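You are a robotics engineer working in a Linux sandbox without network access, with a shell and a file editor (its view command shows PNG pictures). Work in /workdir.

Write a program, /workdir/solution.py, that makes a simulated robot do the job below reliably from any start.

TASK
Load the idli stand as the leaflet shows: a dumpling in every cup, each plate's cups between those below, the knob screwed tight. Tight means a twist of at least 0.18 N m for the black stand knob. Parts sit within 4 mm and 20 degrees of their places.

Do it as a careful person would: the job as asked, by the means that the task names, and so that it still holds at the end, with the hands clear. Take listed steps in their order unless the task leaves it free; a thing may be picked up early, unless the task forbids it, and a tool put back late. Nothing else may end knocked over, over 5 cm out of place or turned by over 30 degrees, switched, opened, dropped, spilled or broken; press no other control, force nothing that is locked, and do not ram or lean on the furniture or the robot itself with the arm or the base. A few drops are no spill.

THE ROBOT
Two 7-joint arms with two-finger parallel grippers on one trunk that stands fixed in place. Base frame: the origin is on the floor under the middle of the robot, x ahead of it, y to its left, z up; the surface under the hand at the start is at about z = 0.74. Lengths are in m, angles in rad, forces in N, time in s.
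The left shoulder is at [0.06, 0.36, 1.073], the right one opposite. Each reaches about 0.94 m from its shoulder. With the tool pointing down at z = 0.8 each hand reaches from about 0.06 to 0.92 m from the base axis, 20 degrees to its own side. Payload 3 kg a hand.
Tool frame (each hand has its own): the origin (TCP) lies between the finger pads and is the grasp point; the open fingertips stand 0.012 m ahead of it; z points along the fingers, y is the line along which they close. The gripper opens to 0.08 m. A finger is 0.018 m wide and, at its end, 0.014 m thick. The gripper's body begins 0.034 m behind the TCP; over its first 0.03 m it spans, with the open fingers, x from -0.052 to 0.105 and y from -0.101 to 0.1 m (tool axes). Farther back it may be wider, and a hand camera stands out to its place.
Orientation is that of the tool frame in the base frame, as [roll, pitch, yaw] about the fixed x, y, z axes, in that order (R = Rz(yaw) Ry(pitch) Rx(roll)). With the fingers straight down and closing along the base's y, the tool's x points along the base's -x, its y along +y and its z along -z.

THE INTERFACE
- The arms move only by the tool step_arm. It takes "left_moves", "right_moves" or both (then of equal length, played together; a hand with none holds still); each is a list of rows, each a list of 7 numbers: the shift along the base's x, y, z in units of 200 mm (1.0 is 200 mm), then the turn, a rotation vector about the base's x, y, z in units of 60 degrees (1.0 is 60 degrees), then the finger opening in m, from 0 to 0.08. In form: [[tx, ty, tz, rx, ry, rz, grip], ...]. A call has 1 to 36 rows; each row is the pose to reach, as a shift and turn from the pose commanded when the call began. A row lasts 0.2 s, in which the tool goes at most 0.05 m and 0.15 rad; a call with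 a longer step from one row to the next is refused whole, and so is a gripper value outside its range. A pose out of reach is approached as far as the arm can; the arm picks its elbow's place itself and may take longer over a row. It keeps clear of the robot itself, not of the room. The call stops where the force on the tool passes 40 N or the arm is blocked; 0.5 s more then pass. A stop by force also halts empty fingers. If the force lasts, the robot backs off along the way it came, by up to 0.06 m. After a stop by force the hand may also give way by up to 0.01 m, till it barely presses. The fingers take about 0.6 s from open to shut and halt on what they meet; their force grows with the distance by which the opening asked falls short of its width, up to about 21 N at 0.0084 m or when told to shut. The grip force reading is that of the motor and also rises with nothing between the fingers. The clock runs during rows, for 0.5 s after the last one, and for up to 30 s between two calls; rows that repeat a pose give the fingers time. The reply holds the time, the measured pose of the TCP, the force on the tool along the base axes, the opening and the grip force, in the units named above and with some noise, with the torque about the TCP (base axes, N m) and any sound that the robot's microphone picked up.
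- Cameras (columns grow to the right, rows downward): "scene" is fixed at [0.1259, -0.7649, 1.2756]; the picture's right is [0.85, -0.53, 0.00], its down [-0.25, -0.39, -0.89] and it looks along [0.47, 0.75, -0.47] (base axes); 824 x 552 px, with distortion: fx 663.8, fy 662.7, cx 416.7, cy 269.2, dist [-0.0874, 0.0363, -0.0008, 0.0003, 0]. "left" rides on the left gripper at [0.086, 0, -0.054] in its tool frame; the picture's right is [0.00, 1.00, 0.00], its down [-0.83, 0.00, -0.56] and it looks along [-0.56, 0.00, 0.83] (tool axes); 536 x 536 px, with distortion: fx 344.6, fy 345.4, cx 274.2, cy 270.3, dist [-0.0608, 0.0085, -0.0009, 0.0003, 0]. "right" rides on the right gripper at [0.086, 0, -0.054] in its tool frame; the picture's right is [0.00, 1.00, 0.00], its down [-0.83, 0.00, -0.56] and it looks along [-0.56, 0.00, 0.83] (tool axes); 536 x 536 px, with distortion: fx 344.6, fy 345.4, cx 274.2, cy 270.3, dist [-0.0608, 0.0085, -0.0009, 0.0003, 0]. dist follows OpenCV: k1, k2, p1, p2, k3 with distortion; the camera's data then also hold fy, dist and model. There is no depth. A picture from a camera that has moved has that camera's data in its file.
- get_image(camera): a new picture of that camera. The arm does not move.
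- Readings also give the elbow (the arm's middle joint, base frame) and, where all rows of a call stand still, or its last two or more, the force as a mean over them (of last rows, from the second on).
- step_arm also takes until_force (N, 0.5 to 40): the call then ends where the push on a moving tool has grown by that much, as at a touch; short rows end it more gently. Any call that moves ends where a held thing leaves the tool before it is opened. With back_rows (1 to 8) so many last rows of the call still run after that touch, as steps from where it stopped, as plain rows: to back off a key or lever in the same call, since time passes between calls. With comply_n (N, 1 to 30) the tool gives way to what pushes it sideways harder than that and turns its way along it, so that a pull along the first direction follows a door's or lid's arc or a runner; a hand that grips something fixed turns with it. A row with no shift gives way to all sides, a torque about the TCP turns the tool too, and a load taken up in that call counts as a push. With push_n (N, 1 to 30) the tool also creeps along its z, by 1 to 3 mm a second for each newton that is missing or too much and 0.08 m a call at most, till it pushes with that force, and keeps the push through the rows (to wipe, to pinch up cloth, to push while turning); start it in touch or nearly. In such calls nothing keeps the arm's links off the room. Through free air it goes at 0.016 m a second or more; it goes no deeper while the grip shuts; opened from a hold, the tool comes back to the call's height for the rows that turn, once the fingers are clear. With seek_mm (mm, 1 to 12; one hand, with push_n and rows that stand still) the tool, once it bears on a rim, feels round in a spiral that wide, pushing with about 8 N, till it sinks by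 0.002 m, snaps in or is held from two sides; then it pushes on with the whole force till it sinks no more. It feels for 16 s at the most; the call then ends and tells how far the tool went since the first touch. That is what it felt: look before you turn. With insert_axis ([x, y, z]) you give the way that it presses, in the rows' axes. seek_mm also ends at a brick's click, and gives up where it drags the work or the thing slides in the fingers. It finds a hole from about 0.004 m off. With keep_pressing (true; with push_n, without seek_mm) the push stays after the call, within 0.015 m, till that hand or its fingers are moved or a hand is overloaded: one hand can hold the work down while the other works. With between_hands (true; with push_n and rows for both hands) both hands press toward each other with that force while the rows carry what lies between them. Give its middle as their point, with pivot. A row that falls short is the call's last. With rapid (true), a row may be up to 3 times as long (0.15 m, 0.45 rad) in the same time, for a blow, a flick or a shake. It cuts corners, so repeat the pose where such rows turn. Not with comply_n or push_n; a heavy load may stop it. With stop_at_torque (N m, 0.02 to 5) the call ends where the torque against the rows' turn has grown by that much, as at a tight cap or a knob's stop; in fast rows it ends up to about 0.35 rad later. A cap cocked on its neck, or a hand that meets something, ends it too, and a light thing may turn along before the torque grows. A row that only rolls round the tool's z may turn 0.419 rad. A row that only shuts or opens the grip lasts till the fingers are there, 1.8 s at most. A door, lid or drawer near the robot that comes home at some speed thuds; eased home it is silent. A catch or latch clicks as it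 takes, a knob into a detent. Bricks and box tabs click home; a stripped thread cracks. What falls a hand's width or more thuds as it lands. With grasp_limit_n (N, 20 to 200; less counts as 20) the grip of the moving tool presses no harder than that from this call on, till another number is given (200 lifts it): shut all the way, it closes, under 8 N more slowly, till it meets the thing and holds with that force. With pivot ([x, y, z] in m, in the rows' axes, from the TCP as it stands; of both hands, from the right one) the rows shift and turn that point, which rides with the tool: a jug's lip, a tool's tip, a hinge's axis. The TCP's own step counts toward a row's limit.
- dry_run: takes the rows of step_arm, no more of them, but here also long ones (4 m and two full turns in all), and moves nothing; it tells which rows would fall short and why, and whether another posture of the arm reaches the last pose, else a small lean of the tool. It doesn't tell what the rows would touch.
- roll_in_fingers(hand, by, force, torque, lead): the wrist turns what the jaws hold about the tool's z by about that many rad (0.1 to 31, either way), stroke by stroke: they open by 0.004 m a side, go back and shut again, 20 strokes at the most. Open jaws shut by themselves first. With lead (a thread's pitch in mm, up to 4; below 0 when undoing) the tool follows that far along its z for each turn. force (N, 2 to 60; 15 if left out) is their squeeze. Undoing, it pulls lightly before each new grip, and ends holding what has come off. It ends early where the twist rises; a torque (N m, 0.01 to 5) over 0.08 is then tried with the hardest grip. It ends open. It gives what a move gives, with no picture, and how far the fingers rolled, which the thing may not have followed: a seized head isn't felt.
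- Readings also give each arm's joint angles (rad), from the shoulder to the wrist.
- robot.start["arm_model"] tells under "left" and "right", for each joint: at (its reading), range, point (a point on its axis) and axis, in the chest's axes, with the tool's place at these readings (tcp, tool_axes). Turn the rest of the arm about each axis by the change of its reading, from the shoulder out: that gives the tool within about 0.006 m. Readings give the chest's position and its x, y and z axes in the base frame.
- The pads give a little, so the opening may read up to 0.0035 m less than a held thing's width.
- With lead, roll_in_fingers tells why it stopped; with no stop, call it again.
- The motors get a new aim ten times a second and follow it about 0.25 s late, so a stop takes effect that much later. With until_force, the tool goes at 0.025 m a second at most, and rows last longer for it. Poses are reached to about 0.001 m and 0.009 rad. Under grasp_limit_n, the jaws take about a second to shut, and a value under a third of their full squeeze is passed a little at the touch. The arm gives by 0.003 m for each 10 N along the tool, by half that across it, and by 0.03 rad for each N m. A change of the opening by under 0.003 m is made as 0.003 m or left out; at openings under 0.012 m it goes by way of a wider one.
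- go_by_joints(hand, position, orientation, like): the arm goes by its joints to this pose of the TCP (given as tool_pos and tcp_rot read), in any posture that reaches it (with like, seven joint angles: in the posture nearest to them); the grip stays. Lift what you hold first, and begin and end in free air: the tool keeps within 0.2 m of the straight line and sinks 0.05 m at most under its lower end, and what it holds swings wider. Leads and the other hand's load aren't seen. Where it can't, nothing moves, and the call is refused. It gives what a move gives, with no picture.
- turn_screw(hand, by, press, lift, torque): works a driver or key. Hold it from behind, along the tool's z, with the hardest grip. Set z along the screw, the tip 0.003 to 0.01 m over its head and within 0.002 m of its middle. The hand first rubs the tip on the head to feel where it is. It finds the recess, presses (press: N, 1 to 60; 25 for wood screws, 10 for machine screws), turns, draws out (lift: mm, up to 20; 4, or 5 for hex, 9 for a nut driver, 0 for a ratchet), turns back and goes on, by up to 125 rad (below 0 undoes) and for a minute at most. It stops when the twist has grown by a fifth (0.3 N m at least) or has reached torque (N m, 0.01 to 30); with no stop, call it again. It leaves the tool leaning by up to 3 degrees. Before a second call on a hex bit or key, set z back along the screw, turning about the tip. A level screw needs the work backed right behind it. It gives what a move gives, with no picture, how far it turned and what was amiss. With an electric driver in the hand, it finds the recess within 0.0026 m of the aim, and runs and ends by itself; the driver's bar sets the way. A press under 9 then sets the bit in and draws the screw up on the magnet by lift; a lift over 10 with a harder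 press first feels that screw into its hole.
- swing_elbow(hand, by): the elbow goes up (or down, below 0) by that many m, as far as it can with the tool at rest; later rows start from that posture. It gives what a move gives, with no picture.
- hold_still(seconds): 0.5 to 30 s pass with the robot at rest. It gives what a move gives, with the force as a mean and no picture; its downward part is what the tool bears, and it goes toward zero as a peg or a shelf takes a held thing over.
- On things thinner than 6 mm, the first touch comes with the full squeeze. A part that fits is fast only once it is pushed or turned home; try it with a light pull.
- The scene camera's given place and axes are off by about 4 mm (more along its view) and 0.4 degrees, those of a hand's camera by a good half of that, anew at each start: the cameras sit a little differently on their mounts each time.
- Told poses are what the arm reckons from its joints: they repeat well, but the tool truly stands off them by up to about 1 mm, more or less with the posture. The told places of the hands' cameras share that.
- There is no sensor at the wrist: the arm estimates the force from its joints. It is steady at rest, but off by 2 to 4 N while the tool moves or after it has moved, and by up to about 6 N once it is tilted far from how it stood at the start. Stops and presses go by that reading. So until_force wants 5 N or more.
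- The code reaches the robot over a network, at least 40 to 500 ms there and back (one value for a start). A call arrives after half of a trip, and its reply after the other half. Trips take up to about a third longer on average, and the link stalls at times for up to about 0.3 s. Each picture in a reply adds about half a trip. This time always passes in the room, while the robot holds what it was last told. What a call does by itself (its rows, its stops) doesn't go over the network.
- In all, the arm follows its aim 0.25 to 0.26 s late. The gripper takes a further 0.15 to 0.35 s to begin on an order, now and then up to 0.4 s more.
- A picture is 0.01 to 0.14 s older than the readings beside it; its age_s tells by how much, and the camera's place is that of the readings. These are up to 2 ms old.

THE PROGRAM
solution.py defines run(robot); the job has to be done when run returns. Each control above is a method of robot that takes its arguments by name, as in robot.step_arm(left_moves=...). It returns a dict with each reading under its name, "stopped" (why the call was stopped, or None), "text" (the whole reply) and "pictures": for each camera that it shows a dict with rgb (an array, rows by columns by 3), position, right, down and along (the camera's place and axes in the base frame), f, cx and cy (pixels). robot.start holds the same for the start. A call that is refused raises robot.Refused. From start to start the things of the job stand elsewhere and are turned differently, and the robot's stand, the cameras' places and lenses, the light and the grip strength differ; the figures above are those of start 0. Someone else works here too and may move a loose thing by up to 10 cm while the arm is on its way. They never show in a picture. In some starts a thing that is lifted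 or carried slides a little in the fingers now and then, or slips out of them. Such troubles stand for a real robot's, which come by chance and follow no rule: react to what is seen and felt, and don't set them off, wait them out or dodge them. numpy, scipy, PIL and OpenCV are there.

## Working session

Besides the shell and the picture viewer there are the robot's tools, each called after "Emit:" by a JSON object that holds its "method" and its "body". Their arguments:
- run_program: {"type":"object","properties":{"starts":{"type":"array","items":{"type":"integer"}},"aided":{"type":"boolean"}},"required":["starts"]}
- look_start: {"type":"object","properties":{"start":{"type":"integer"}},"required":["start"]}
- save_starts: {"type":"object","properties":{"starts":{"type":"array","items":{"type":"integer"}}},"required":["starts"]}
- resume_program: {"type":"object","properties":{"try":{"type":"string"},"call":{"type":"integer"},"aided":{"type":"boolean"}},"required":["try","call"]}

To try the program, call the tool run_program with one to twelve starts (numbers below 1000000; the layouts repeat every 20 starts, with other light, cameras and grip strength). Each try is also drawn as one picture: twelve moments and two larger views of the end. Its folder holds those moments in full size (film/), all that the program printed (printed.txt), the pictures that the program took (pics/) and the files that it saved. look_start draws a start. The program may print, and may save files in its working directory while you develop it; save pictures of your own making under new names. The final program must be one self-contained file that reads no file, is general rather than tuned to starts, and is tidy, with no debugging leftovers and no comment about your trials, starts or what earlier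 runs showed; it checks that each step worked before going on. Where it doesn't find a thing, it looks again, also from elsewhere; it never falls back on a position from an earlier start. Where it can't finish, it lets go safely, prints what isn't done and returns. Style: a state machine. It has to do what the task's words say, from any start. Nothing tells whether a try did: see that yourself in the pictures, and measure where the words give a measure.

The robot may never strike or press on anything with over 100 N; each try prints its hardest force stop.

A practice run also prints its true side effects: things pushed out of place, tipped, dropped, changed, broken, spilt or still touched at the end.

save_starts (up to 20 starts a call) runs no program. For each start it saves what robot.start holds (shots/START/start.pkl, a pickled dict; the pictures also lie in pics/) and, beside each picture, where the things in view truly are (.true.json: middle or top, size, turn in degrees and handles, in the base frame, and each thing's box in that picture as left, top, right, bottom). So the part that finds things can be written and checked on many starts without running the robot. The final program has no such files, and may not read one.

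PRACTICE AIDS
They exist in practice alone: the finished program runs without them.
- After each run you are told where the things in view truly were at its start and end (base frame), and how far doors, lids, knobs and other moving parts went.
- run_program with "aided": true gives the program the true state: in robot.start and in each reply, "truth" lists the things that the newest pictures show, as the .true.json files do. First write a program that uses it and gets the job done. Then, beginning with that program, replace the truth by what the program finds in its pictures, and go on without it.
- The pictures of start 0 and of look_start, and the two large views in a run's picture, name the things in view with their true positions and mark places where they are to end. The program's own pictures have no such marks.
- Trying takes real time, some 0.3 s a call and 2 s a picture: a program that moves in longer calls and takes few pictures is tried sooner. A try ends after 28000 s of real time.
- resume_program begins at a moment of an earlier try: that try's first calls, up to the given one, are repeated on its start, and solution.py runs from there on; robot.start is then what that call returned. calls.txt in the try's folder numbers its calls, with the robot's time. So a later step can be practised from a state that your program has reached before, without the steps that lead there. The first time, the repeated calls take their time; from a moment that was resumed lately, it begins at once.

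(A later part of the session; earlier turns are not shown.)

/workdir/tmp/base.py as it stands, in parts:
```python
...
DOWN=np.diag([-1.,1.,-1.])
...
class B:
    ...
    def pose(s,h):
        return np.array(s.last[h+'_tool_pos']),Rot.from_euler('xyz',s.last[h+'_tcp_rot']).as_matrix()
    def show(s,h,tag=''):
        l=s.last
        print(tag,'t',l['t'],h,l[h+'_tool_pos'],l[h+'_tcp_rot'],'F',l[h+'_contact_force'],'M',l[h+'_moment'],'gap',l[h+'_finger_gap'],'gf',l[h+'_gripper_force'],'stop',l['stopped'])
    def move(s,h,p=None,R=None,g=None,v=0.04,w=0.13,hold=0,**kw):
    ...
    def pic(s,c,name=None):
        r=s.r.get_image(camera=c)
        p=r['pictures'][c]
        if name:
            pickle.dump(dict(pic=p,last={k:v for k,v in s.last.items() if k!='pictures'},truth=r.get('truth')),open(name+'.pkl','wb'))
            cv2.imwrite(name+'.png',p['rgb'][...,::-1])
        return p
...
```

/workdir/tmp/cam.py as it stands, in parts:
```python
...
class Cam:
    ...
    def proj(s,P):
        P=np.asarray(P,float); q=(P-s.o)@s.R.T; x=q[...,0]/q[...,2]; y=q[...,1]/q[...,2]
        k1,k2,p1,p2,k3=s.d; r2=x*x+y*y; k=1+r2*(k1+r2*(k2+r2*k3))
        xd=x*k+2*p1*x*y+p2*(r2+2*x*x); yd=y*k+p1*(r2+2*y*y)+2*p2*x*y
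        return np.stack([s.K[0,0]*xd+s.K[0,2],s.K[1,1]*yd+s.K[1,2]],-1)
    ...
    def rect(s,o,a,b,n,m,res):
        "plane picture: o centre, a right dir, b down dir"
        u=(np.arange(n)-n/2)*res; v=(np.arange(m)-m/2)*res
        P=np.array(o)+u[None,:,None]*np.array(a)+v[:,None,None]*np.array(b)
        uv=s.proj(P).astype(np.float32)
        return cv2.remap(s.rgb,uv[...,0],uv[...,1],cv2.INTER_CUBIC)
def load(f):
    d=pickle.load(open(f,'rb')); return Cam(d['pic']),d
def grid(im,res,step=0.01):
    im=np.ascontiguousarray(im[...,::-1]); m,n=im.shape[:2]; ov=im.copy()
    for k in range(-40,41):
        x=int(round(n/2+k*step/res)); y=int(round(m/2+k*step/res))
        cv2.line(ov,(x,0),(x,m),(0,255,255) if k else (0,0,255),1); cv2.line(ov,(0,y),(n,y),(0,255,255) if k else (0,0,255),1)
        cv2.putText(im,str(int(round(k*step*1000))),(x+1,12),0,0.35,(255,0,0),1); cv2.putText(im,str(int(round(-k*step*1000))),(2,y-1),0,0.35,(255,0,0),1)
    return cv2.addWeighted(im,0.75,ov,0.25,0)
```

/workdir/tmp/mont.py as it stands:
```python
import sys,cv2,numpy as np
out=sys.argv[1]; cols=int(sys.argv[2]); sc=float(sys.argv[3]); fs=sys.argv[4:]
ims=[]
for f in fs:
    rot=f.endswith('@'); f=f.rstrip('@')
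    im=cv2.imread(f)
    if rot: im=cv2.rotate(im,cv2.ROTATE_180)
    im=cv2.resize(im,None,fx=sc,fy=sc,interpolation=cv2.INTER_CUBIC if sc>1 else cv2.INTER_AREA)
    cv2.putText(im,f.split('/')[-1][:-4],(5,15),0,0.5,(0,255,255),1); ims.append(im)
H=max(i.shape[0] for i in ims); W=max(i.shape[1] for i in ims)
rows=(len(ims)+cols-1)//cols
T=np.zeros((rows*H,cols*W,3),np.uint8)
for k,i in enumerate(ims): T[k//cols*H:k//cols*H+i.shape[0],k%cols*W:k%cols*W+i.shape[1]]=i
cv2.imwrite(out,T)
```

View /workdir/tmp/m.png

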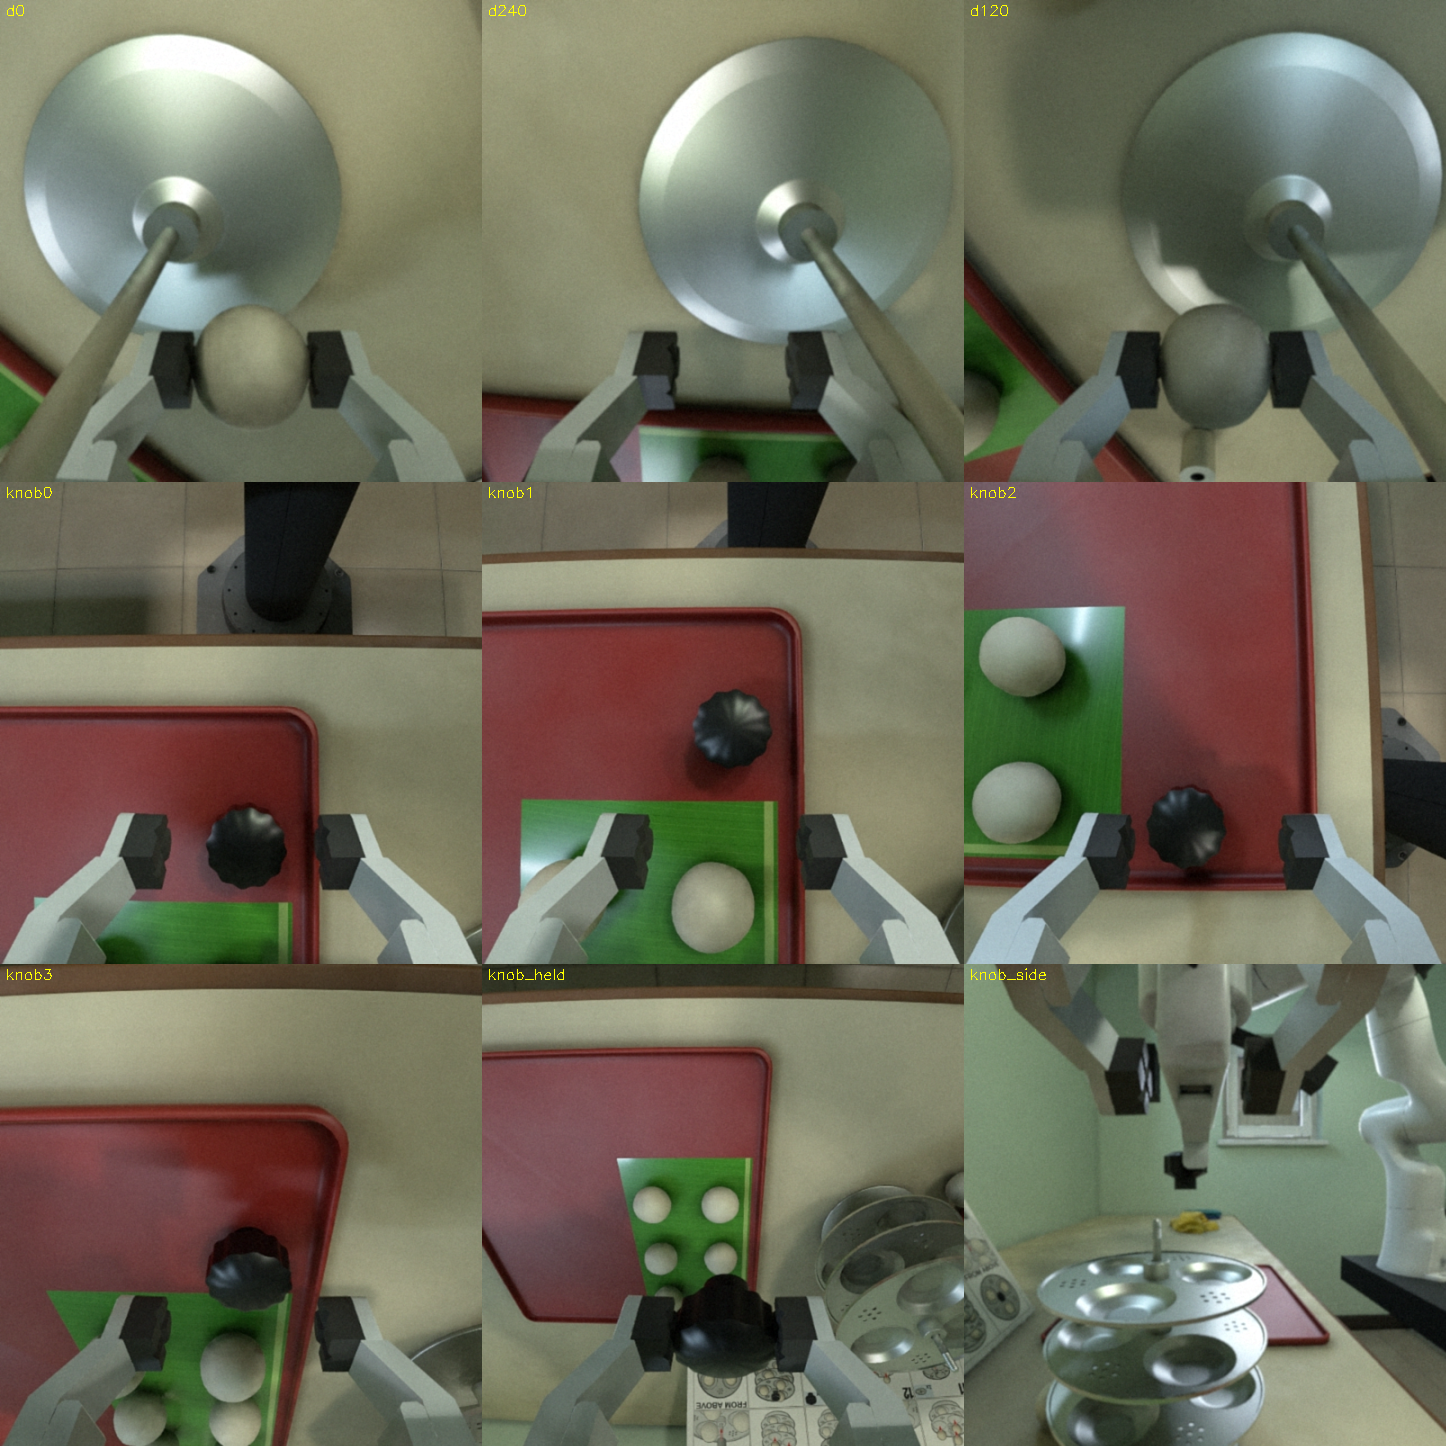

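```bash
cd /workdir; grep -nE " (9[0-9]|10[0-9])\.[0-9] s" runs/007*/calls.txt | head -30; cat tmp/base.py > solution.py; cat >> solution.py <<'E'
def run(robot):
    b=B(robot); b.grip['left']=0.052
    b.show('left'); b.pic('left','a')
    b.move('left',None,None,0.035,hold=3); print(b.last['text']); b.pic('left','b')
    for k in range(3):
        b.last=robot.hold_still(seconds=0.5); b.show('left')
    p,_=b.pose('left')
    for k in range(4):
        b.move('left',p+[0,0,0.01*(k+1)]); 
    b.pic('left','c')
E
```

```text
77:77 90.4 s step_arm
78:78 92.0 s step_arm
79:79 92.1 s get_image
80:80 94.4 s step_arm
81:81 96.0 s step_arm
82:82 97.0 s step_arm
83:83 98.0 s step_arm
84:84 99.0 s step_arm
85:85 100.0 s step_arm
86:86 102.4 s step_arm
87:87 104.3 s step_arm
88:88 106.5 s step_arm
89:89 108.1 s step_arm
90:90 109.3 s step_arm
91:91 109.4 s get_image
```

Emit:
{"method": "resume_program", "body": {"try": "007_start0", "call": 85, "aided": true}}

```text
start 0: the program ran to its end; ended at 109 s after 11 calls; force stops 2, the hardest at 45 N; side effects: dumpling is still touched; picture: runs/008_start0/film.png
truly, at the start (base frame, m): idli stand middle [0.54, 0.061, 0.826], turned -84.0 degrees; idli plate middle [0.47, 0.426, 0.756], turned -90.0 degrees; rice dumpling middle [0.522, 0.299, 0.761], turned -90.0 degrees; rice dumpling middle [0.597, 0.299, 0.761], turned -40.0 degrees; rice dumpling middle [0.672, 0.299, 0.761], turned 10.0 degrees; steel spacer middle [0.432, 0.297, 0.754], turned -90.0 degrees; idli plate middle [0.47, -0.286, 0.756], turned -75.0 degrees; rice dumpling middle [0.522, -0.159, 0.761], turned -70.0 degrees; rice dumpling middle [0.597, -0.159, 0.761], turned -20.0 degrees; rice dumpling middle [0.672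, -0.159, 0.761], turned 30.0 degrees; steel spacer middle [0.432, -0.157, 0.754], turned -90.0 degrees; idli plate middle [0.644, 0.426, 0.756], turned -60.0 degrees; rice dumpling middle [0.522, 0.229, 0.761], turned -50.0 degrees; rice dumpling middle [0.597, 0.229, 0.761], turned 0.0 degrees; rice dumpling middle [0.672, 0.229, 0.761], turned 50.0 degrees; steel spacer middle [0.437, 0.146, 0.75], turned 112.0 degrees
truly, at the end (base frame, m): idli stand middle [0.54, 0.061, 0.826], turned -84.0 degrees; idli plate middle [0.465, 0.414, 0.756], turned -90.0 degrees; rice dumpling middle [0.654, 0.073, 0.757], turned -81.0 degrees; rice dumpling middle [0.597, 0.299, 0.802], turned -40.0 degrees; rice dumpling middle [0.672, 0.299, 0.761], turned 10.0 degrees; steel spacer middle [0.432, 0.297, 0.754], turned -90.0 degrees; idli plate middle [0.47, -0.286, 0.756], turned -75.0 degrees; rice dumpling middle [0.522, -0.159, 0.761], turned -70.0 degrees; rice dumpling middle [0.597, -0.159, 0.761], turned -20.0 degrees; rice dumpling middle [0.672, -0.159, 0.761], turned 30.0 degrees; steel spacer middle [0.432, -0.157, 0.754], turned -90.0 degrees; idli plate middle [0.644, 0.426, 0.756], turned -60.0 degrees; rice dumpling middle [0.522, 0.229, 0.761], turned -50.0 degrees; rice dumpling middle [0.597, 0.229, 0.761], turned 0.0 degrees; rice dumpling middle [0.672, 0.229, 0.761], turned 50.0 degrees; steel spacer middle [0.437, 0.146, 0.75], turned 112.0 degrees
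 t 100.0 left [0.5969, 0.2988, 0.7658] [3.138, -0.213, 1.664] F [3.5, 0.0, -2.1] M [-0.02, 0.2, 0.25] gap 0.0522 gf 0.0 stop None
move t 102.5 left [0.5969, 0.2988, 0.7659] [3.138, -0.213, 1.664] F [3.4, -0.1, -2.0] M [-0.02, 0.18, 0.24] gap 0.0354 gf 0.1 stop None
t: 102.5
left_tool_pos: [0.5969, 0.2988, 0.7659]
left_tcp_rot: [3.138, -0.213, 1.664]
left_contact_force: [3.4, -0.1, -2.0]
left_mean force: [3.45, -0.13, -1.86]
left_moment: [-0.02, 0.18, 0.24]
left_finger_gap: 0.0354
left_gripper_force: 0.1
left_joint angles: [0.084, 0.562, 0.045, 2.162, -0.489, 0.513, -0.918]
left_elbow: [0.297, 0.337, 1.297]
right_tool_pos: [0.5777, -0.2068, 1.0606]
right_tcp_rot: [-3.141, 0.0, -3.141]
right_contact_force: [0.9, 0.3, 0.2]
right_mean force: [0.99, 0.36, 0.25]
right_moment: [0.2, 0.1, -0.09]
right_finger_gap: 0.08
right_gripper_force: 0.0
right_joint angles: [0.215, -0.012, 0.073, 2.112, 0.0, 1.042, 0.286]
right_elbow: [0.1351, -0.3371, 1.3901]
left joints allow a turn about the tool's z of: [2.967, -4.014]
chest position: [0.0, 0.0002, 1.0729]
chest axes: [[1.0, 0.0, 0.0], [0.0, 1.0, 0.0], [0.0, 0.0, 1.0]]
stops so far: 2, the hardest at 45 N
 t 103.8 left [0.597, 0.2988, 0.7657] [3.138, -0.213, 1.664] F [3.4, -0.1, -2.1] M [-0.02, 0.19, 0.25] gap 0.0351 gf 0.9 stop None
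 t 104.8 left [0.5969, 0.2988, 0.7657] [3.138, -0.213, 1.664] F [3.4, 0.0, -2.1] M [-0.03, 0.18, 0.25] gap 0.0351 gf 0.0 stop None
 t 106.0 left [0.5969, 0.2988, 0.7657] [3.138, -0.213, 1.664] F [3.2, -0.1, -1.9] M [-0.01, 0.18, 0.25] gap 0.0354 gf 0.3 stop None
move t 106.8 left [0.5966, 0.2989, 0.7753] [3.138, -0.213, 1.664] F [2.9, 0.8, -1.6] M [-0.09, 0.17, 0.18] gap 0.0354 gf 0.9 stop None
move t 107.6 left [0.5966, 0.2988, 0.7859] [3.138, -0.213, 1.664] F [2.5, -0.4, -1.9] M [0.12, 0.17, 0.02] gap 0.0354 gf 0.6 stop None
move t 108.4 left [0.5971, 0.2987, 0.7952] [3.138, -0.213, 1.664] F [1.3, -0.5, -0.5] M [-0.07, 0.05, 0.05] gap 0.0354 gf 0.5 stop None
move t 109.2 left [0.5965, 0.2991, 0.8067] [3.138, -0.213, 1.665] F [0.2, -0.2, -2.4] M [0.06, -0.02, 0.02] gap 0.0354 gf 0.8 stop None
```

```bash
cd /workdir; cat tmp/base.py > solution.py; cat >> solution.py <<'E'
def run(robot):
    b=B(robot); b.grip['left']=0.035
    b.show('left'); print(b.last['text']); b.pic('left','a')
    for k in range(3):
        b.last=robot.hold_still(seconds=0.5); b.show('left')
    b.pic('left','b')
    p,_=b.pose('left')
    for k in range(2):
        b.move('left',p+[0,0,0.02*(k+1)]); 
    b.pic('left','c')
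    print([t for t in robot.get_image(camera='left')['truth'] if 'dump' in t['name']][:3])
E
```

```text
(no output)
```

Emit:
{"method": "resume_program", "body": {"try": "007_start0", "call": 86, "aided": true}}

```text
start 0: the program ran to its end; ended at 108 s after 9 calls; force stops 0; side effects: dumpling is still touched; picture: runs/009_start0/film.png
truly, at the start (base frame, m): idli stand middle [0.54, 0.061, 0.826], turned -84.0 degrees; idli plate middle [0.47, 0.426, 0.756], turned -90.0 degrees; rice dumpling middle [0.522, 0.299, 0.761], turned -90.0 degrees; rice dumpling middle [0.597, 0.299, 0.761], turned -40.0 degrees; rice dumpling middle [0.672, 0.299, 0.761], turned 10.0 degrees; steel spacer middle [0.432, 0.297, 0.754], turned -90.0 degrees; idli plate middle [0.47, -0.286, 0.756], turned -75.0 degrees; rice dumpling middle [0.522, -0.159, 0.761], turned -70.0 degrees; rice dumpling middle [0.597, -0.159, 0.761], turned -20.0 degrees; rice dumpling middle [0.672, -0.159, 0.761], turned 30.0 degrees; steel spacer middle [0.432, -0.157, 0.754], turned -90.0 degrees; idli plate middle [0.644, 0.426, 0.756], turned -60.0 degrees; rice dumpling middle [0.522, 0.229, 0.761], turned -50.0 degrees; rice dumpling middle [0.597, 0.229, 0.761], turned 0.0 degrees; rice dumpling middle [0.672, 0.229, 0.761], turned 50.0 degrees; steel spacer middle [0.437, 0.146, 0.75], turned 112.0 degrees
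truly, at the end (base frame, m): idli stand middle [0.54, 0.061, 0.826], turned -84.0 degrees; idli plate middle [0.465, 0.414, 0.756], turned -90.0 degrees; rice dumpling middle [0.654, 0.073, 0.757], turned -81.0 degrees; rice dumpling middle [0.596, 0.3, 0.8], turned -40.0 degrees; rice dumpling middle [0.672, 0.299, 0.761], turned 10.0 degrees; steel spacer middle [0.432, 0.297, 0.754], turned -90.0 degrees; idli plate middle [0.47, -0.286, 0.756], turned -75.0 degrees; rice dumpling middle [0.522, -0.159, 0.761], turned -70.0 degrees; rice dumpling middle [0.597, -0.159, 0.761], turned -20.0 degrees; rice dumpling middle [0.672, -0.159, 0.761], turned 30.0 degrees; steel spacer middle [0.432, -0.157, 0.754], turned -90.0 degrees; idli plate middle [0.644, 0.426, 0.756], turned -60.0 degrees; rice dumpling middle [0.522, 0.229, 0.761], turned -50.0 degrees; rice dumpling middle [0.597, 0.229, 0.761], turned 0.0 degrees; rice dumpling middle [0.672, 0.229, 0.761], turned 50.0 degrees; steel spacer middle [0.437, 0.146, 0.75], turned 112.0 degrees
 t 102.4 left [0.5969, 0.2987, 0.7657] [3.138, -0.213, 1.664] F [3.3, -0.2, -1.9] M [-0.01, 0.19, 0.25] gap 0.0296 gf 8.7 stop None
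t: 102.4
left_tool_pos: [0.5969, 0.2987, 0.7657]
left_tcp_rot: [3.138, -0.213, 1.664]
left_contact_force: [3.3, -0.2, -1.9]
left_mean force: [3.46, -0.14, -1.94]
left_moment: [-0.01, 0.19, 0.25]
left_finger_gap: 0.0296
left_gripper_force: 8.7
left_joint angles: [0.084, 0.562, 0.045, 2.162, -0.489, 0.513, -0.916]
left_elbow: [0.2969, 0.3362, 1.296]
right_tool_pos: [0.5777, -0.2069, 1.0606]
right_tcp_rot: [-3.141, 0.0, -3.141]
right_contact_force: [1.0, 0.3, 0.2]
right_mean force: [0.99, 0.36, 0.25]
right_moment: [0.21, 0.1, -0.09]
right_finger_gap: 0.08
right_gripper_force: 0.0
right_joint angles: [0.215, -0.012, 0.073, 2.112, 0.0, 1.042, 0.286]
right_elbow: [0.1351, -0.3371, 1.3901]
left joints allow a turn about the tool's z of: [2.967, -4.014]
chest position: [0.0, 0.0002, 1.0729]
chest axes: [[1.0, 0.0, 0.0], [0.0, 1.0, 0.0], [0.0, 0.0, 1.0]]
stops so far: 2, the hardest at 45 N
 t 103.7 left [0.597, 0.2988, 0.7658] [3.138, -0.213, 1.664] F [3.4, -0.2, -2.0] M [-0.02, 0.18, 0.25] gap 0.0354 gf 6.0 stop None
 t 104.8 left [0.5969, 0.2988, 0.7657] [3.138, -0.213, 1.664] F [3.4, -0.2, -1.8] M [-0.02, 0.2, 0.25] gap 0.0345 gf 0.0 stop None
 t 105.9 left [0.5969, 0.2988, 0.7658] [3.138, -0.213, 1.664] F [3.3, -0.2, -1.9] M [-0.02, 0.18, 0.25] gap 0.0348 gf 0.5 stop None
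move t 106.8 left [0.597, 0.2988, 0.7858] [3.138, -0.213, 1.664] F [3.5, 0.6, -1.0] M [-0.09, 0.21, 0.13] gap 0.0348 gf 0.4 stop None
move t 107.6 left [0.5963, 0.2997, 0.8055] [3.138, -0.213, 1.665] F [1.5, -0.6, -0.9] M [0.09, 0.16, -0.01] gap 0.0348 gf 1.2 stop None
[{'name': 'rice dumpling', 'centre': [0.654, 0.073, 0.757], 'size': [0.038, 0.038, 0.034], 'yaw': -81.0, 'tilt': 136, 'foot_top_z': [0.729, 0.786]}, {'name': 'rice dumpling', 'centre': [0.596, 0.3, 0.8], 'size': [0.038, 0.038, 0.034], 'yaw': -40.0, 'tilt': 0, 'foot_top_z': [0.783, 0.817]}, {'name': 'rice dumpling', 'centre': [0.672, 0.299, 0.761], 'size': [0.038, 0.038, 0.034], 'yaw': 10.0, 'tilt': 0, 'foot_top_z': [0.744, 0.778]}]
```

```bash
cd /workdir/runs; python3 ../tmp/mont.py ../tmp/m.png 3 0.8 008*/[abc].png 009*/[abc].png
```

```text
(no output)
```

View /workdir/tmp/m.png

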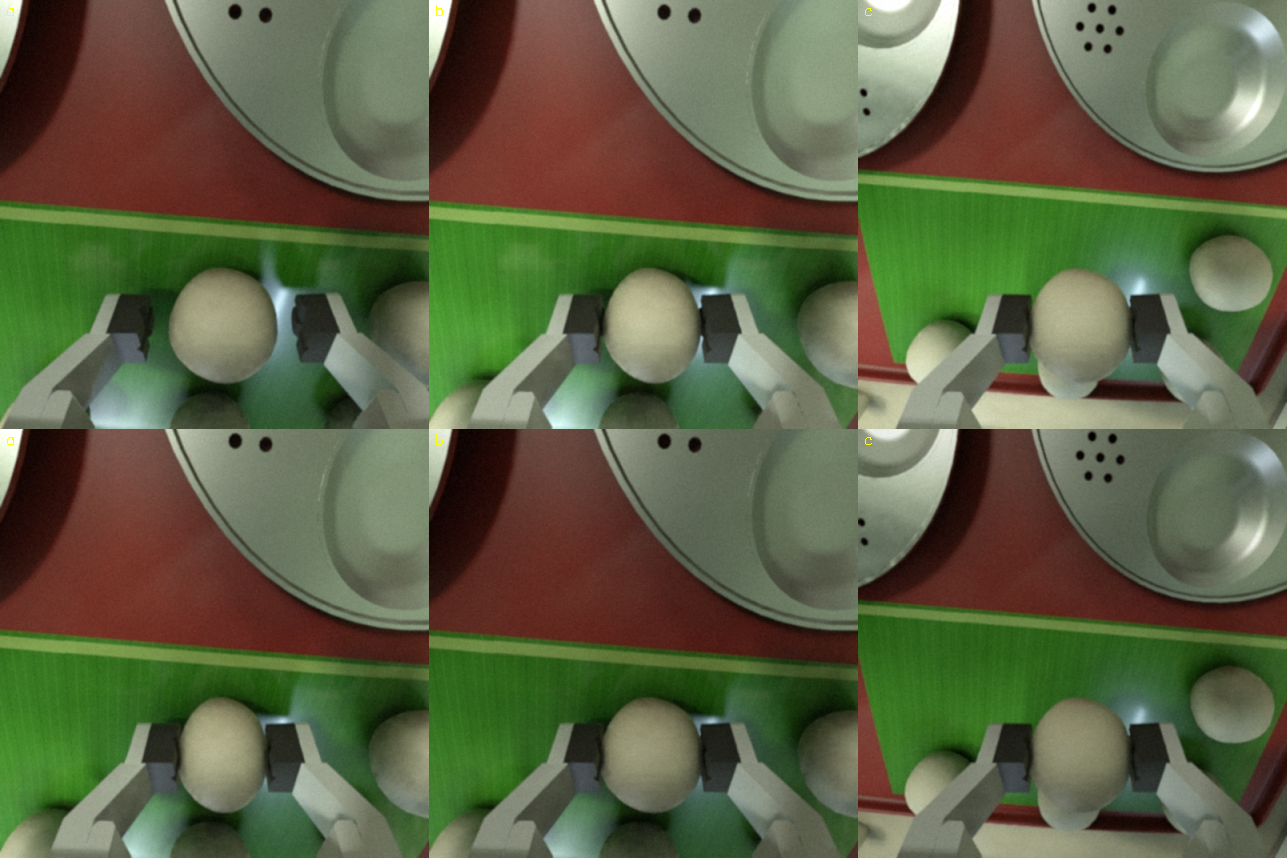

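```bash
cd /workdir; cat tmp/base.py > solution.py; cat >> solution.py <<'E'
def run(robot):
    b=B(robot); b.show=lambda *a:None
    b.move('right',[0.45,-0.3,1.06])
    def g(x,n=1):
        r=robot.step_arm(left_moves=[[0,0,0,0,0,0,x]]*n); b.last=r; b.grip['left']=x
        return (round(r['left_finger_gap']*1000,1),r['left_gripper_force'])
    def near(xy):
        T=robot.get_image(camera='scene')['truth']
        return min((t for t in T if 'dump' in t['name']),key=lambda t:np.hypot(*(np.array(t['centre'][:2])-xy)))
    for xy,steps in [((0.522,0.299),[0.036]),((0.597,0.299),[0.040,0.036]),((0.672,0.299),[0.035]),((0.522,0.229),[0.039,0.035]),((0.597,0.229),[0.0365]),((0.672,0.229),[0.033])]:
        b.move('left',[*xy,0.82],DOWN,0.052); xy=near(xy)['centre'][:2]; b.move('left',[*xy,0.82]); xy=near(xy)['centre'][:2]; b.move('left',[*xy,0.765])
        out=[]
        for k in range(10):
            t0=b.last['t']
            for s in steps: a=g(s)
            t1=b.last['t']
            out.append((round(t1-t0,1),a,g(steps[-1])[0],g(steps[-1])[0])); 
            if k==9:
                b.move('left',[*xy,0.79]); z=near(xy); b.move('left',[*xy,0.765])
            g(0.052)
        print(steps,out,z['centre'],z['size'])
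        b.move('left',[*xy,0.82])
    print(robot.get_image(camera='left').keys())
E
```

```text
(no output)
```

Emit:
{"method": "run_program", "body": {"starts": [0], "aided": true}}

```text
start 0: the program ran to its end; ended at 327 s after 316 calls; force stops 0; side effects: none; picture: runs/010_start0/film.png
truly, at the start (base frame, m): idli stand middle [0.54, 0.061, 0.826], turned -84.0 degrees; idli plate middle [0.47, 0.426, 0.756], turned -90.0 degrees; rice dumpling middle [0.522, 0.299, 0.761], turned -90.0 degrees; rice dumpling middle [0.597, 0.299, 0.761], turned -40.0 degrees; rice dumpling middle [0.672, 0.299, 0.761], turned 10.0 degrees; steel spacer middle [0.432, 0.297, 0.754], turned -90.0 degrees; idli plate middle [0.47, -0.286, 0.756], turned -75.0 degrees; rice dumpling middle [0.522, -0.159, 0.761], turned -70.0 degrees; rice dumpling middle [0.597, -0.159, 0.761], turned -20.0 degrees; rice dumpling middle [0.672, -0.159, 0.761], turned 30.0 degrees; steel spacer middle [0.432, -0.157, 0.754], turned -90.0 degrees; idli plate middle [0.644, 0.426, 0.756], turned -60.0 degrees; rice dumpling middle [0.522, 0.229, 0.761], turned -50.0 degrees; rice dumpling middle [0.597, 0.229, 0.761], turned 0.0 degrees; rice dumpling middle [0.672, 0.229, 0.761], turned 50.0 degrees; steel spacer middle [0.437, 0.146, 0.75], turned 112.0 degrees
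truly, at the end (base frame, m): idli stand middle [0.54, 0.061, 0.826], turned -84.0 degrees; idli plate middle [0.47, 0.426, 0.756], turned -90.0 degrees; rice dumpling middle [0.521, 0.299, 0.761], turned -90.0 degrees; rice dumpling middle [0.597, 0.299, 0.761], turned -40.0 degrees; rice dumpling middle [0.672, 0.299, 0.761], turned 10.0 degrees; steel spacer middle [0.432, 0.297, 0.754], turned -90.0 degrees; idli plate middle [0.47, -0.286, 0.756], turned -75.0 degrees; rice dumpling middle [0.522, -0.159, 0.761], turned -70.0 degrees; rice dumpling middle [0.597, -0.159, 0.761], turned -20.0 degrees; rice dumpling middle [0.672, -0.159, 0.761], turned 30.0 degrees; steel spacer middle [0.432, -0.157, 0.754], turned -90.0 degrees; idli plate middle [0.644, 0.426, 0.756], turned -60.0 degrees; rice dumpling middle [0.522, 0.229, 0.761], turned -50.0 degrees; rice dumpling middle [0.598, 0.229, 0.761], turned 0.0 degrees; rice dumpling middle [0.672, 0.229, 0.761], turned 49.0 degrees; steel spacer middle [0.437, 0.146, 0.75], turned 112.0 degrees
[0.036] [(1.2, (36.2, 0.3), 36.2, 36.2), (1.2, (35.7, 5.9), 37.4, 36.0), (1.2, (36.5, 1.0), 36.2, 36.2), (1.9, (36.2, 0.7), 36.2, 36.2), (1.9, (36.0, 0.4), 36.2, 36.2), (1.7, (36.0, 0.1), 36.2, 36.0), (1.2, (36.5, 0.3), 36.2, 36.2), (1.2, (31.6, 11.3), 36.2, 36.0), (1.0, (36.5, 0.0), 36.2, 36.2), (1.4, (34.5, 1.4), 34.5, 34.5)] [0.521, 0.3, 0.786] [0.038, 0.038, 0.034]
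[0.04, 0.036] [(2.0, (32.8, 13.5), 36.2, 36.2), (2.4, (34.5, 3.9), 37.1, 36.5), (2.2, (35.1, 3.1), 34.5, 34.5), (2.5, (36.0, 0.6), 35.7, 35.7), (2.3, (36.0, 0.9), 36.0, 36.0), (2.2, (36.5, 1.3), 36.2, 36.2), (2.2, (35.7, 6.4), 35.7, 36.0), (2.5, (36.2, 0.4), 36.2, 36.2), (3.2, (29.9, 7.0), 36.0, 36.0), (2.2, (36.5, 1.0), 36.2, 36.2)] [0.596, 0.3, 0.785] [0.038, 0.038, 0.034]
[0.035] [(1.3, (35.7, 1.2), 35.1, 35.4), (1.2, (35.7, 1.2), 35.1, 35.4), (1.2, (32.5, 14.7), 35.4, 35.7), (1.2, (35.4, 1.0), 35.1, 35.1), (1.2, (35.7, 0.9), 35.4, 35.4), (1.4, (33.1, 3.4), 33.9, 35.4), (2.0, (35.1, 1.5), 35.1, 35.1), (1.2, (35.7, 0.8), 29.9, 35.1), (1.2, (35.7, 0.9), 35.4, 35.4), (1.2, (30.7, 10.7), 35.1, 35.4)] [0.671, 0.3, 0.787] [0.038, 0.038, 0.034]
[0.039, 0.035] [(3.4, (35.4, 1.5), 34.8, 35.1), (2.5, (35.4, 1.1), 35.1, 35.1), (2.3, (35.7, 1.2), 35.1, 35.4), (3.2, (28.7, 6.7), 35.4, 35.1), (3.3, (29.0, 7.6), 35.7, 35.1), (2.3, (35.4, 0.5), 35.1, 35.1), (3.3, (29.9, 0.1), 35.1, 34.8), (2.8, (35.4, 0.2), 35.1, 35.1), (2.2, (35.7, 1.3), 35.4, 35.4), (3.1, (35.1, 0.3), 35.1, 35.1)] [0.522, 0.229, 0.787] [0.038, 0.038, 0.034]
[0.0365] [(1.2, (36.5, 0.9), 36.5, 36.5), (1.2, (36.8, 0.1), 36.8, 36.8), (2.4, (36.5, 0.3), 36.5, 36.5), (1.2, (36.8, 0.3), 36.5, 36.5), (1.1, (36.8, 0.7), 36.8, 36.8), (1.9, (36.5, 0.2), 36.8, 36.8), (1.2, (34.5, 14.6), 36.8, 36.8), (2.0, (36.5, 0.5), 36.8, 36.8), (1.0, (35.4, 2.1), 35.1, 35.1), (2.1, (36.8, 0.0), 36.8, 36.8)] [0.596, 0.23, 0.787] [0.038, 0.038, 0.034]
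[0.033] [(1.2, (33.9, 2.6), 33.6, 33.6), (1.2, (33.9, 2.5), 33.3, 33.3), (1.3, (34.5, 2.0), 28.4, 33.3), (2.1, (33.6, 1.4), 28.1, 33.3), (2.1, (33.6, 1.1), 33.6, 33.6), (1.2, (33.6, 2.2), 33.1, 33.1), (1.2, (33.9, 2.1), 33.3, 33.3), (2.3, (33.3, 0.6), 33.6, 33.6), (1.3, (33.6, 2.5), 33.1, 33.1), (1.3, (33.9, 1.6), 33.6, 33.6)] [0.672, 0.229, 0.786] [0.038, 0.038, 0.034]
dict_keys(['stopped', 'text', 'taken', 'truth', 'pictures'])
```

```bash
cd /workdir/tmp; python3 - <<'E'
from cam import *
c,d=load('../runs/007_start0/knob_side.pkl'); p=np.array(d['last']['right_tool_pos']); print(p,c.o)
a=grid(c.rect(p+[0,0,-0.02],[-1,0,0],[0,0,-1],700,700,0.00015),0.00015,0.005)
ims=[a]
for k in (0,1,2):
    c,d=load(f'../runs/007_start0/knob{k}.pkl'); print(c.o)
    ims.append(grid(c.rect([0.432,-0.082,0.772],[0,-1,0],[-1,0,0],400,700,0.00015),0.00015,0.005))
cv2.imwrite('m.png',np.hstack(ims))
# plate holes by triangulation: plate_top, plate_grasp (003), pre (006)
from scipy.optimize import least_squares
import scipy.ndimage as ndi
def holes(c,z=0.756):
    im=c.rect([0.47,0.426,z],[1,0,0],[0,1,0],900,900,0.0002).astype(np.float32).mean(2)
    L=np.log(im+5); r=ndi.gaussian_filter(L,20)-ndi.gaussian_filter(L,4)
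    out=[]
    for k in range(3):
        a=np.radians(60+120*k); cen=0.0575*np.array([np.cos(a),np.sin(a)])
        for j in range(7):
            q=cen+(0 if j==6 else 0.0075)*np.array([np.cos(np.radians(30+60*j)),np.sin(np.radians(30+60*j))])
            u,v=(q/0.0002+450).astype(int); w=r[v-17:v+18,u-17:u+18]; i=np.unravel_index(w.argmax(),w.shape)
            v+=i[0]-17;u+=i[1]-17; w=np.maximum(r[v-12:v+13,u-12:u+13]-0.4*r[v,u],0); cy,cx=ndi.center_of_mass(w)
            out.append([(u-12+cx-450)*0.0002+0.47,(v-12+cy-450)*0.0002+0.426,z])
    return c.proj(np.array(out))
cs=[load(f)[0] for f in ['../runs/003_start0/plate_top.pkl','../runs/003_start0/plate_grasp.pkl']]
obs=[holes(c) for c in cs]
def model(x):
    out=[]
    for k in range(3):
        a=np.radians(60+120*k)+x[3]; cen=x[4]*np.array([np.cos(a),np.sin(a)])
        for j in range(7):
            b=np.radians(30+60*j)+x[3]; out.append([*(x[:2]+cen+(0 if j==6 else x[5])*np.array([np.cos(b),np.sin(b)])),x[2]])
    return np.array(out)
r=least_squares(lambda x:np.concatenate([(c.proj(model(x))-o).ravel() for c,o in zip(cs,obs)]),[0.47,0.426,0.756,0,0.058,0.0075],x_scale=1e-3)
print(r.x,np.sqrt(np.mean(r.fun**2)))
E
```

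```text
[0.5405 0.0603 0.9599] [0.5391 0.3104 0.9383]
[ 0.3969 -0.0814  0.9043]
[ 0.4484 -0.0828  0.9051]
[ 0.4314 -0.1149  0.9058]
[0.46860342 0.42697759 0.75605972 0.00083141 0.05770223 0.0076194 ] 0.1473858107335312
```

View /workdir/tmp/m.png

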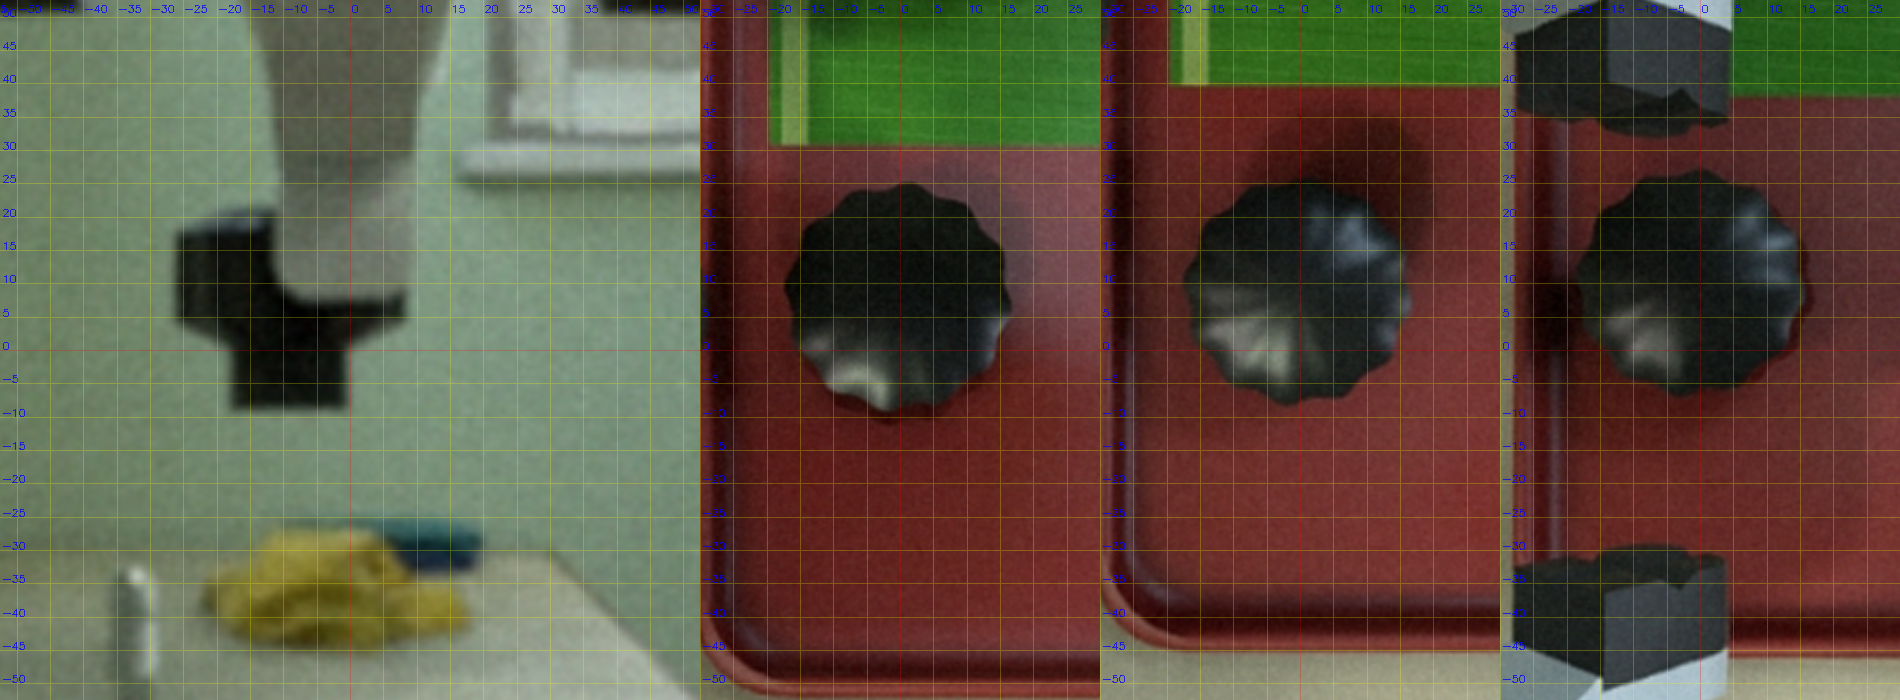

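```bash
cd /workdir/tmp; python3 - <<'E'
from cam import *
ims=[]
for i in range(20):
    s=pickle.load(open(f'../shots/{i}/start.pkl','rb')); c=Cam(s['pictures']['scene'])
    im=c.rect([0.58,0.07,0.742],[0,-1,0],[-1,0,0],440,280,0.0027)[...,::-1].copy()
    for x in (0.3,0.5,0.7,0.8): cv2.line(im,(0,int(140-(x-0.58)/0.0027)),(440,int(140-(x-0.58)/0.0027)),(0,255,255),1)
    cv2.putText(im,str(i),(5,25),0,0.8,(255,255,0),2); ims.append(im)
cv2.imwrite('m.png',np.vstack([np.hstack(ims[k*4:k*4+4]) for k in range(5)]))
E
```

```text
(no output)
```

View /workdir/tmp/m.png

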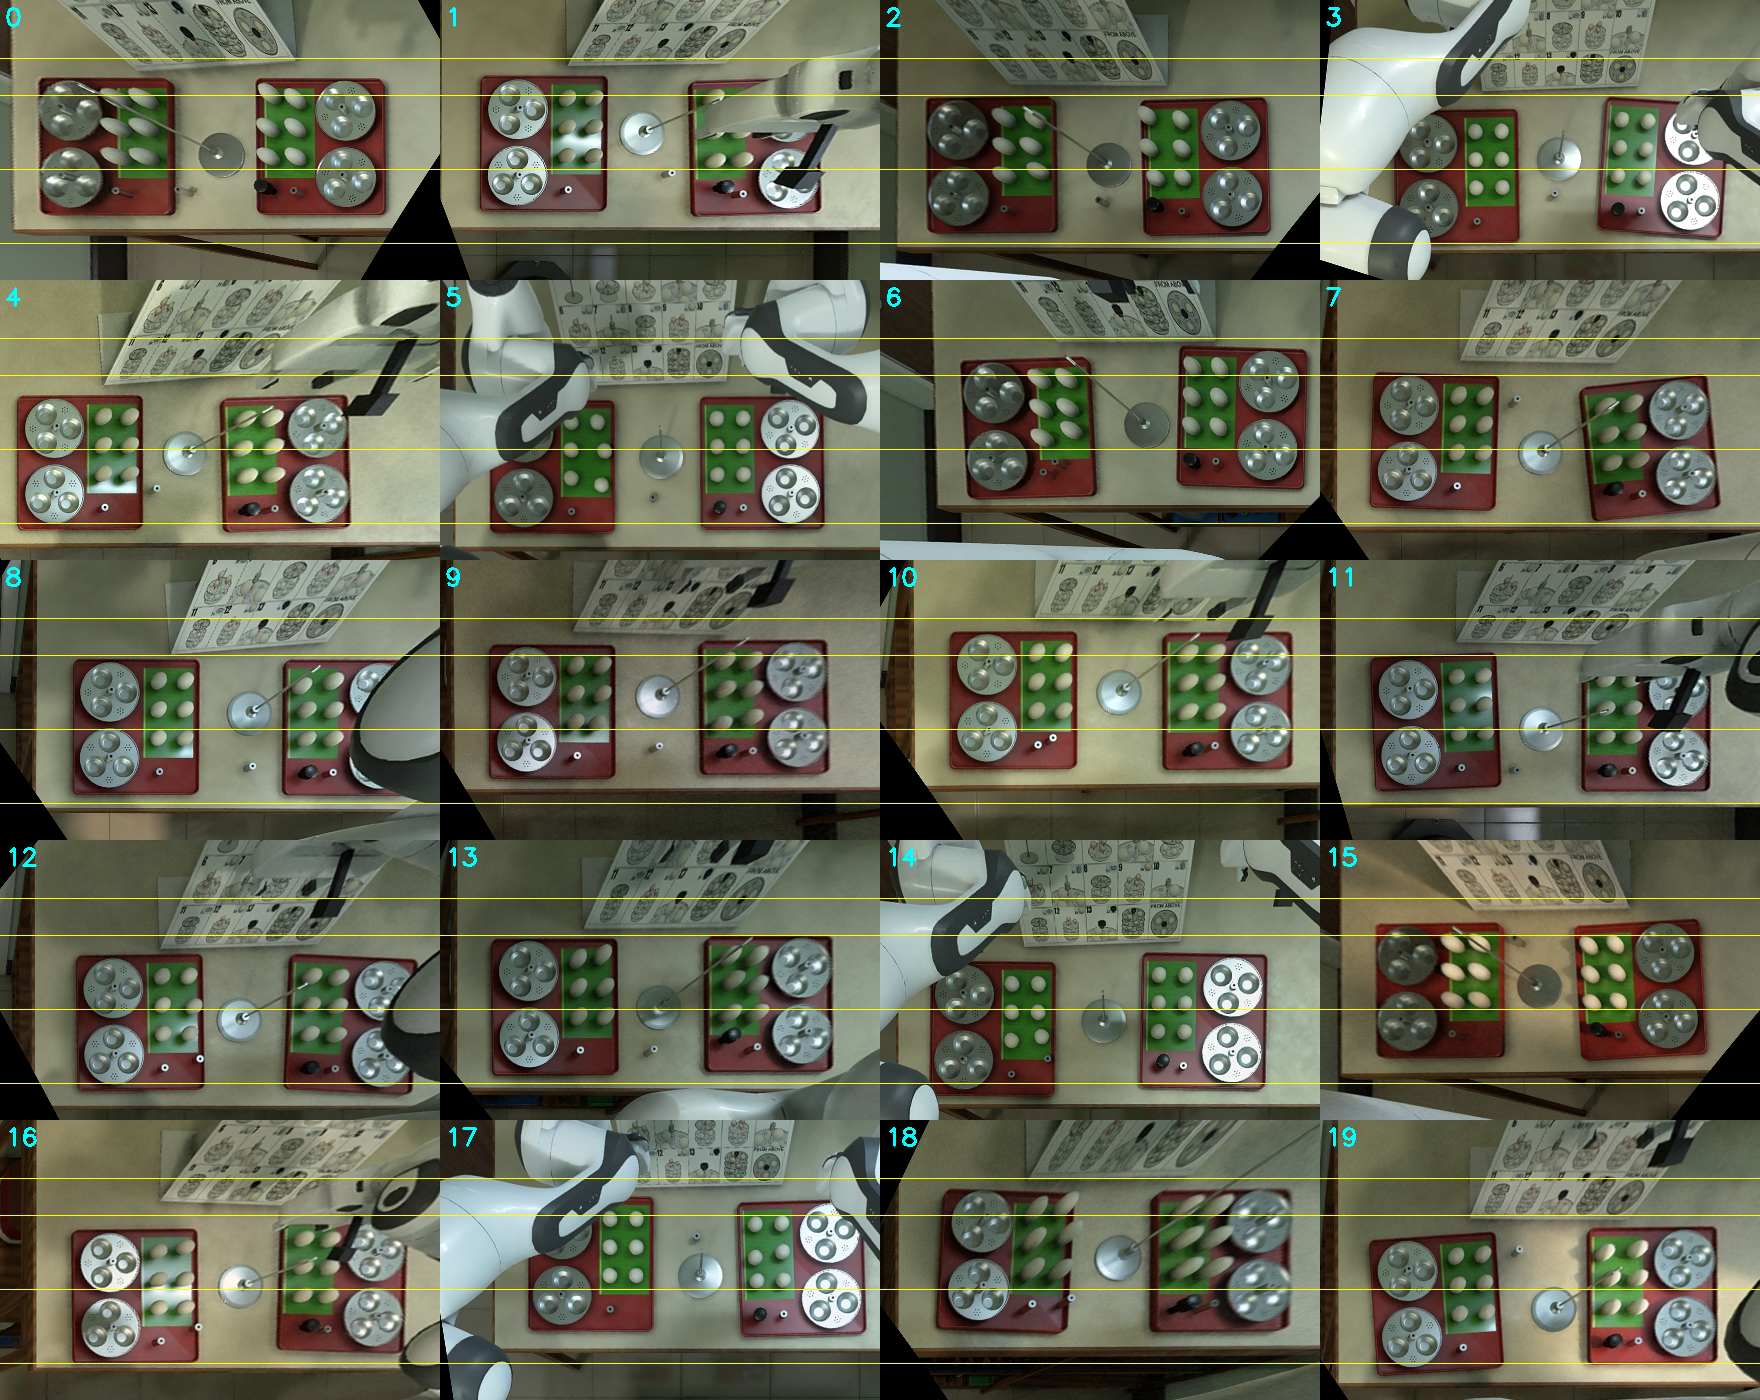

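```bash
mkdir -p /workdir/src; cd /workdir; cat > tmp/arm0.py <<'E'
import numpy as np, cv2, pickle
from scipy.spatial.transform import Rotation
deg=np.radians
def attitude(yaw, lean):
    return Rotation.from_euler("yz", [lean, yaw]).as_matrix() @ np.diag([-1.0, 1.0, -1.0])
CAMERA=np.array([0.086,0,-0.054])
class Arm:
    def __init__(self, robot, side):
        self.robot, self.side = robot, side
        self.sign = 1 if side == "left" else -1
        self.opening = 0.08
        self.read(robot.start)
    def read(self, reply):
        self.reply=reply
        self.pos = np.array(reply[self.side + "_tool_pos"], float)
        self.rot = Rotation.from_euler("xyz", reply[self.side + "_tcp_rot"]).as_matrix()
        middle = -self.sign * deg(75)
        self.yaw = middle + (np.arctan2(-self.rot[0, 1], self.rot[1, 1]) - middle+np.pi)%(2*np.pi)-np.pi
        self.lean = np.arctan2(self.rot[2, 0], -self.rot[2, 2])
    def go(self,pos,yaw,lean,step=0.045):
        a=np.array([*self.pos,self.yaw,self.lean]); b=np.array([*pos,yaw,lean])
        n=int(max(1,np.ceil(np.linalg.norm((b-a)[:3])/step),np.ceil(np.linalg.norm((b-a)[3:])/0.13)))
        P=np.linspace(a,b,n+1)[1:]
        for k in range(0,n,20):
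            rows=[[*((p[:3]-self.pos)/0.2),*(Rotation.from_matrix(attitude(*p[3:])@self.rot.T).as_rotvec()/deg(60)),self.opening] for p in P[k:k+20]]
            self.read(self.robot.step_arm(**{self.side+"_moves":np.array(rows).tolist()}))
            if self.reply['stopped']: print('STOP',self.reply['stopped'])
        e=np.linalg.norm(self.pos-pos)
        if e>0.003: print('short',self.side,pos,yaw,lean,e)
    def peer(self,point,dist,yaw=0,lean=deg(34)):
        R=attitude(yaw,lean)
        self.go(np.array(point)-R@(CAMERA+dist*np.array([-0.562,0,0.827])),yaw,lean)
E
cat tmp/arm0.py > solution.py; cat >> solution.py <<'E'
def run(robot):
    A={s:Arm(robot,s) for s in('left','right')}; data=[]
    def pic(a,tag):
        r=robot.get_image(camera=a.side); data.append(dict(tag=tag,side=a.side,pic=r['pictures'][a.side],pos=a.pos,rot=a.rot,truth=r['truth'])); return r['truth']
    A['right'].go([0.40,-0.48,1.1],0,0)
    for s in ('left','right'):
        a=A[s]; T={}
        for x,y in [(0.46,0.15),(0.64,0.15),(0.64,0.40),(0.46,0.40)]:
            a.peer([x,y if s=='left' else 0.07-y,0.74],0.40)
            for t in pic(a,'survey'): T[tuple(t['centre'])]=t
        T=list(T.values())
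        pl=min((t for t in T if 'plate' in t['name'] and t['centre'][1]*a.sign>0),key=lambda t:t['centre'][0])['centre']
        for d,yaw,lean in [(0.28,0,34),(0.17,45,34),(0.17,-30,34),(0.17,-110,34),(0.17,-20,0)]:
            a.peer(pl,d,deg(yaw)*a.sign,deg(lean)); pic(a,'calib')
        a.go(a.pos*[1,1,0]+[0,0,1.0],0,deg(34))
        st=[t for t in T if 'stand' in t['name']][0]['centre']
        for dx,dy in [(0.11,0.05),(0.11,-0.05)]:
            a.go([st[0]+dx,st[1]+dy,0.965],0,deg(38)); pic(a,'rod')
        a.go([0.40,0.48*a.sign,1.1],0,0)
    print(robot.dry_run(left_moves=[[0,0,0,0,0,1.0,0.08],[0,0,0,0,0,2.0,0.08],[0,0,0,0,0,2.9,0.08]]))
    pickle.dump(data,open('data.pkl','wb'))
E
```

```text
(no output)
```

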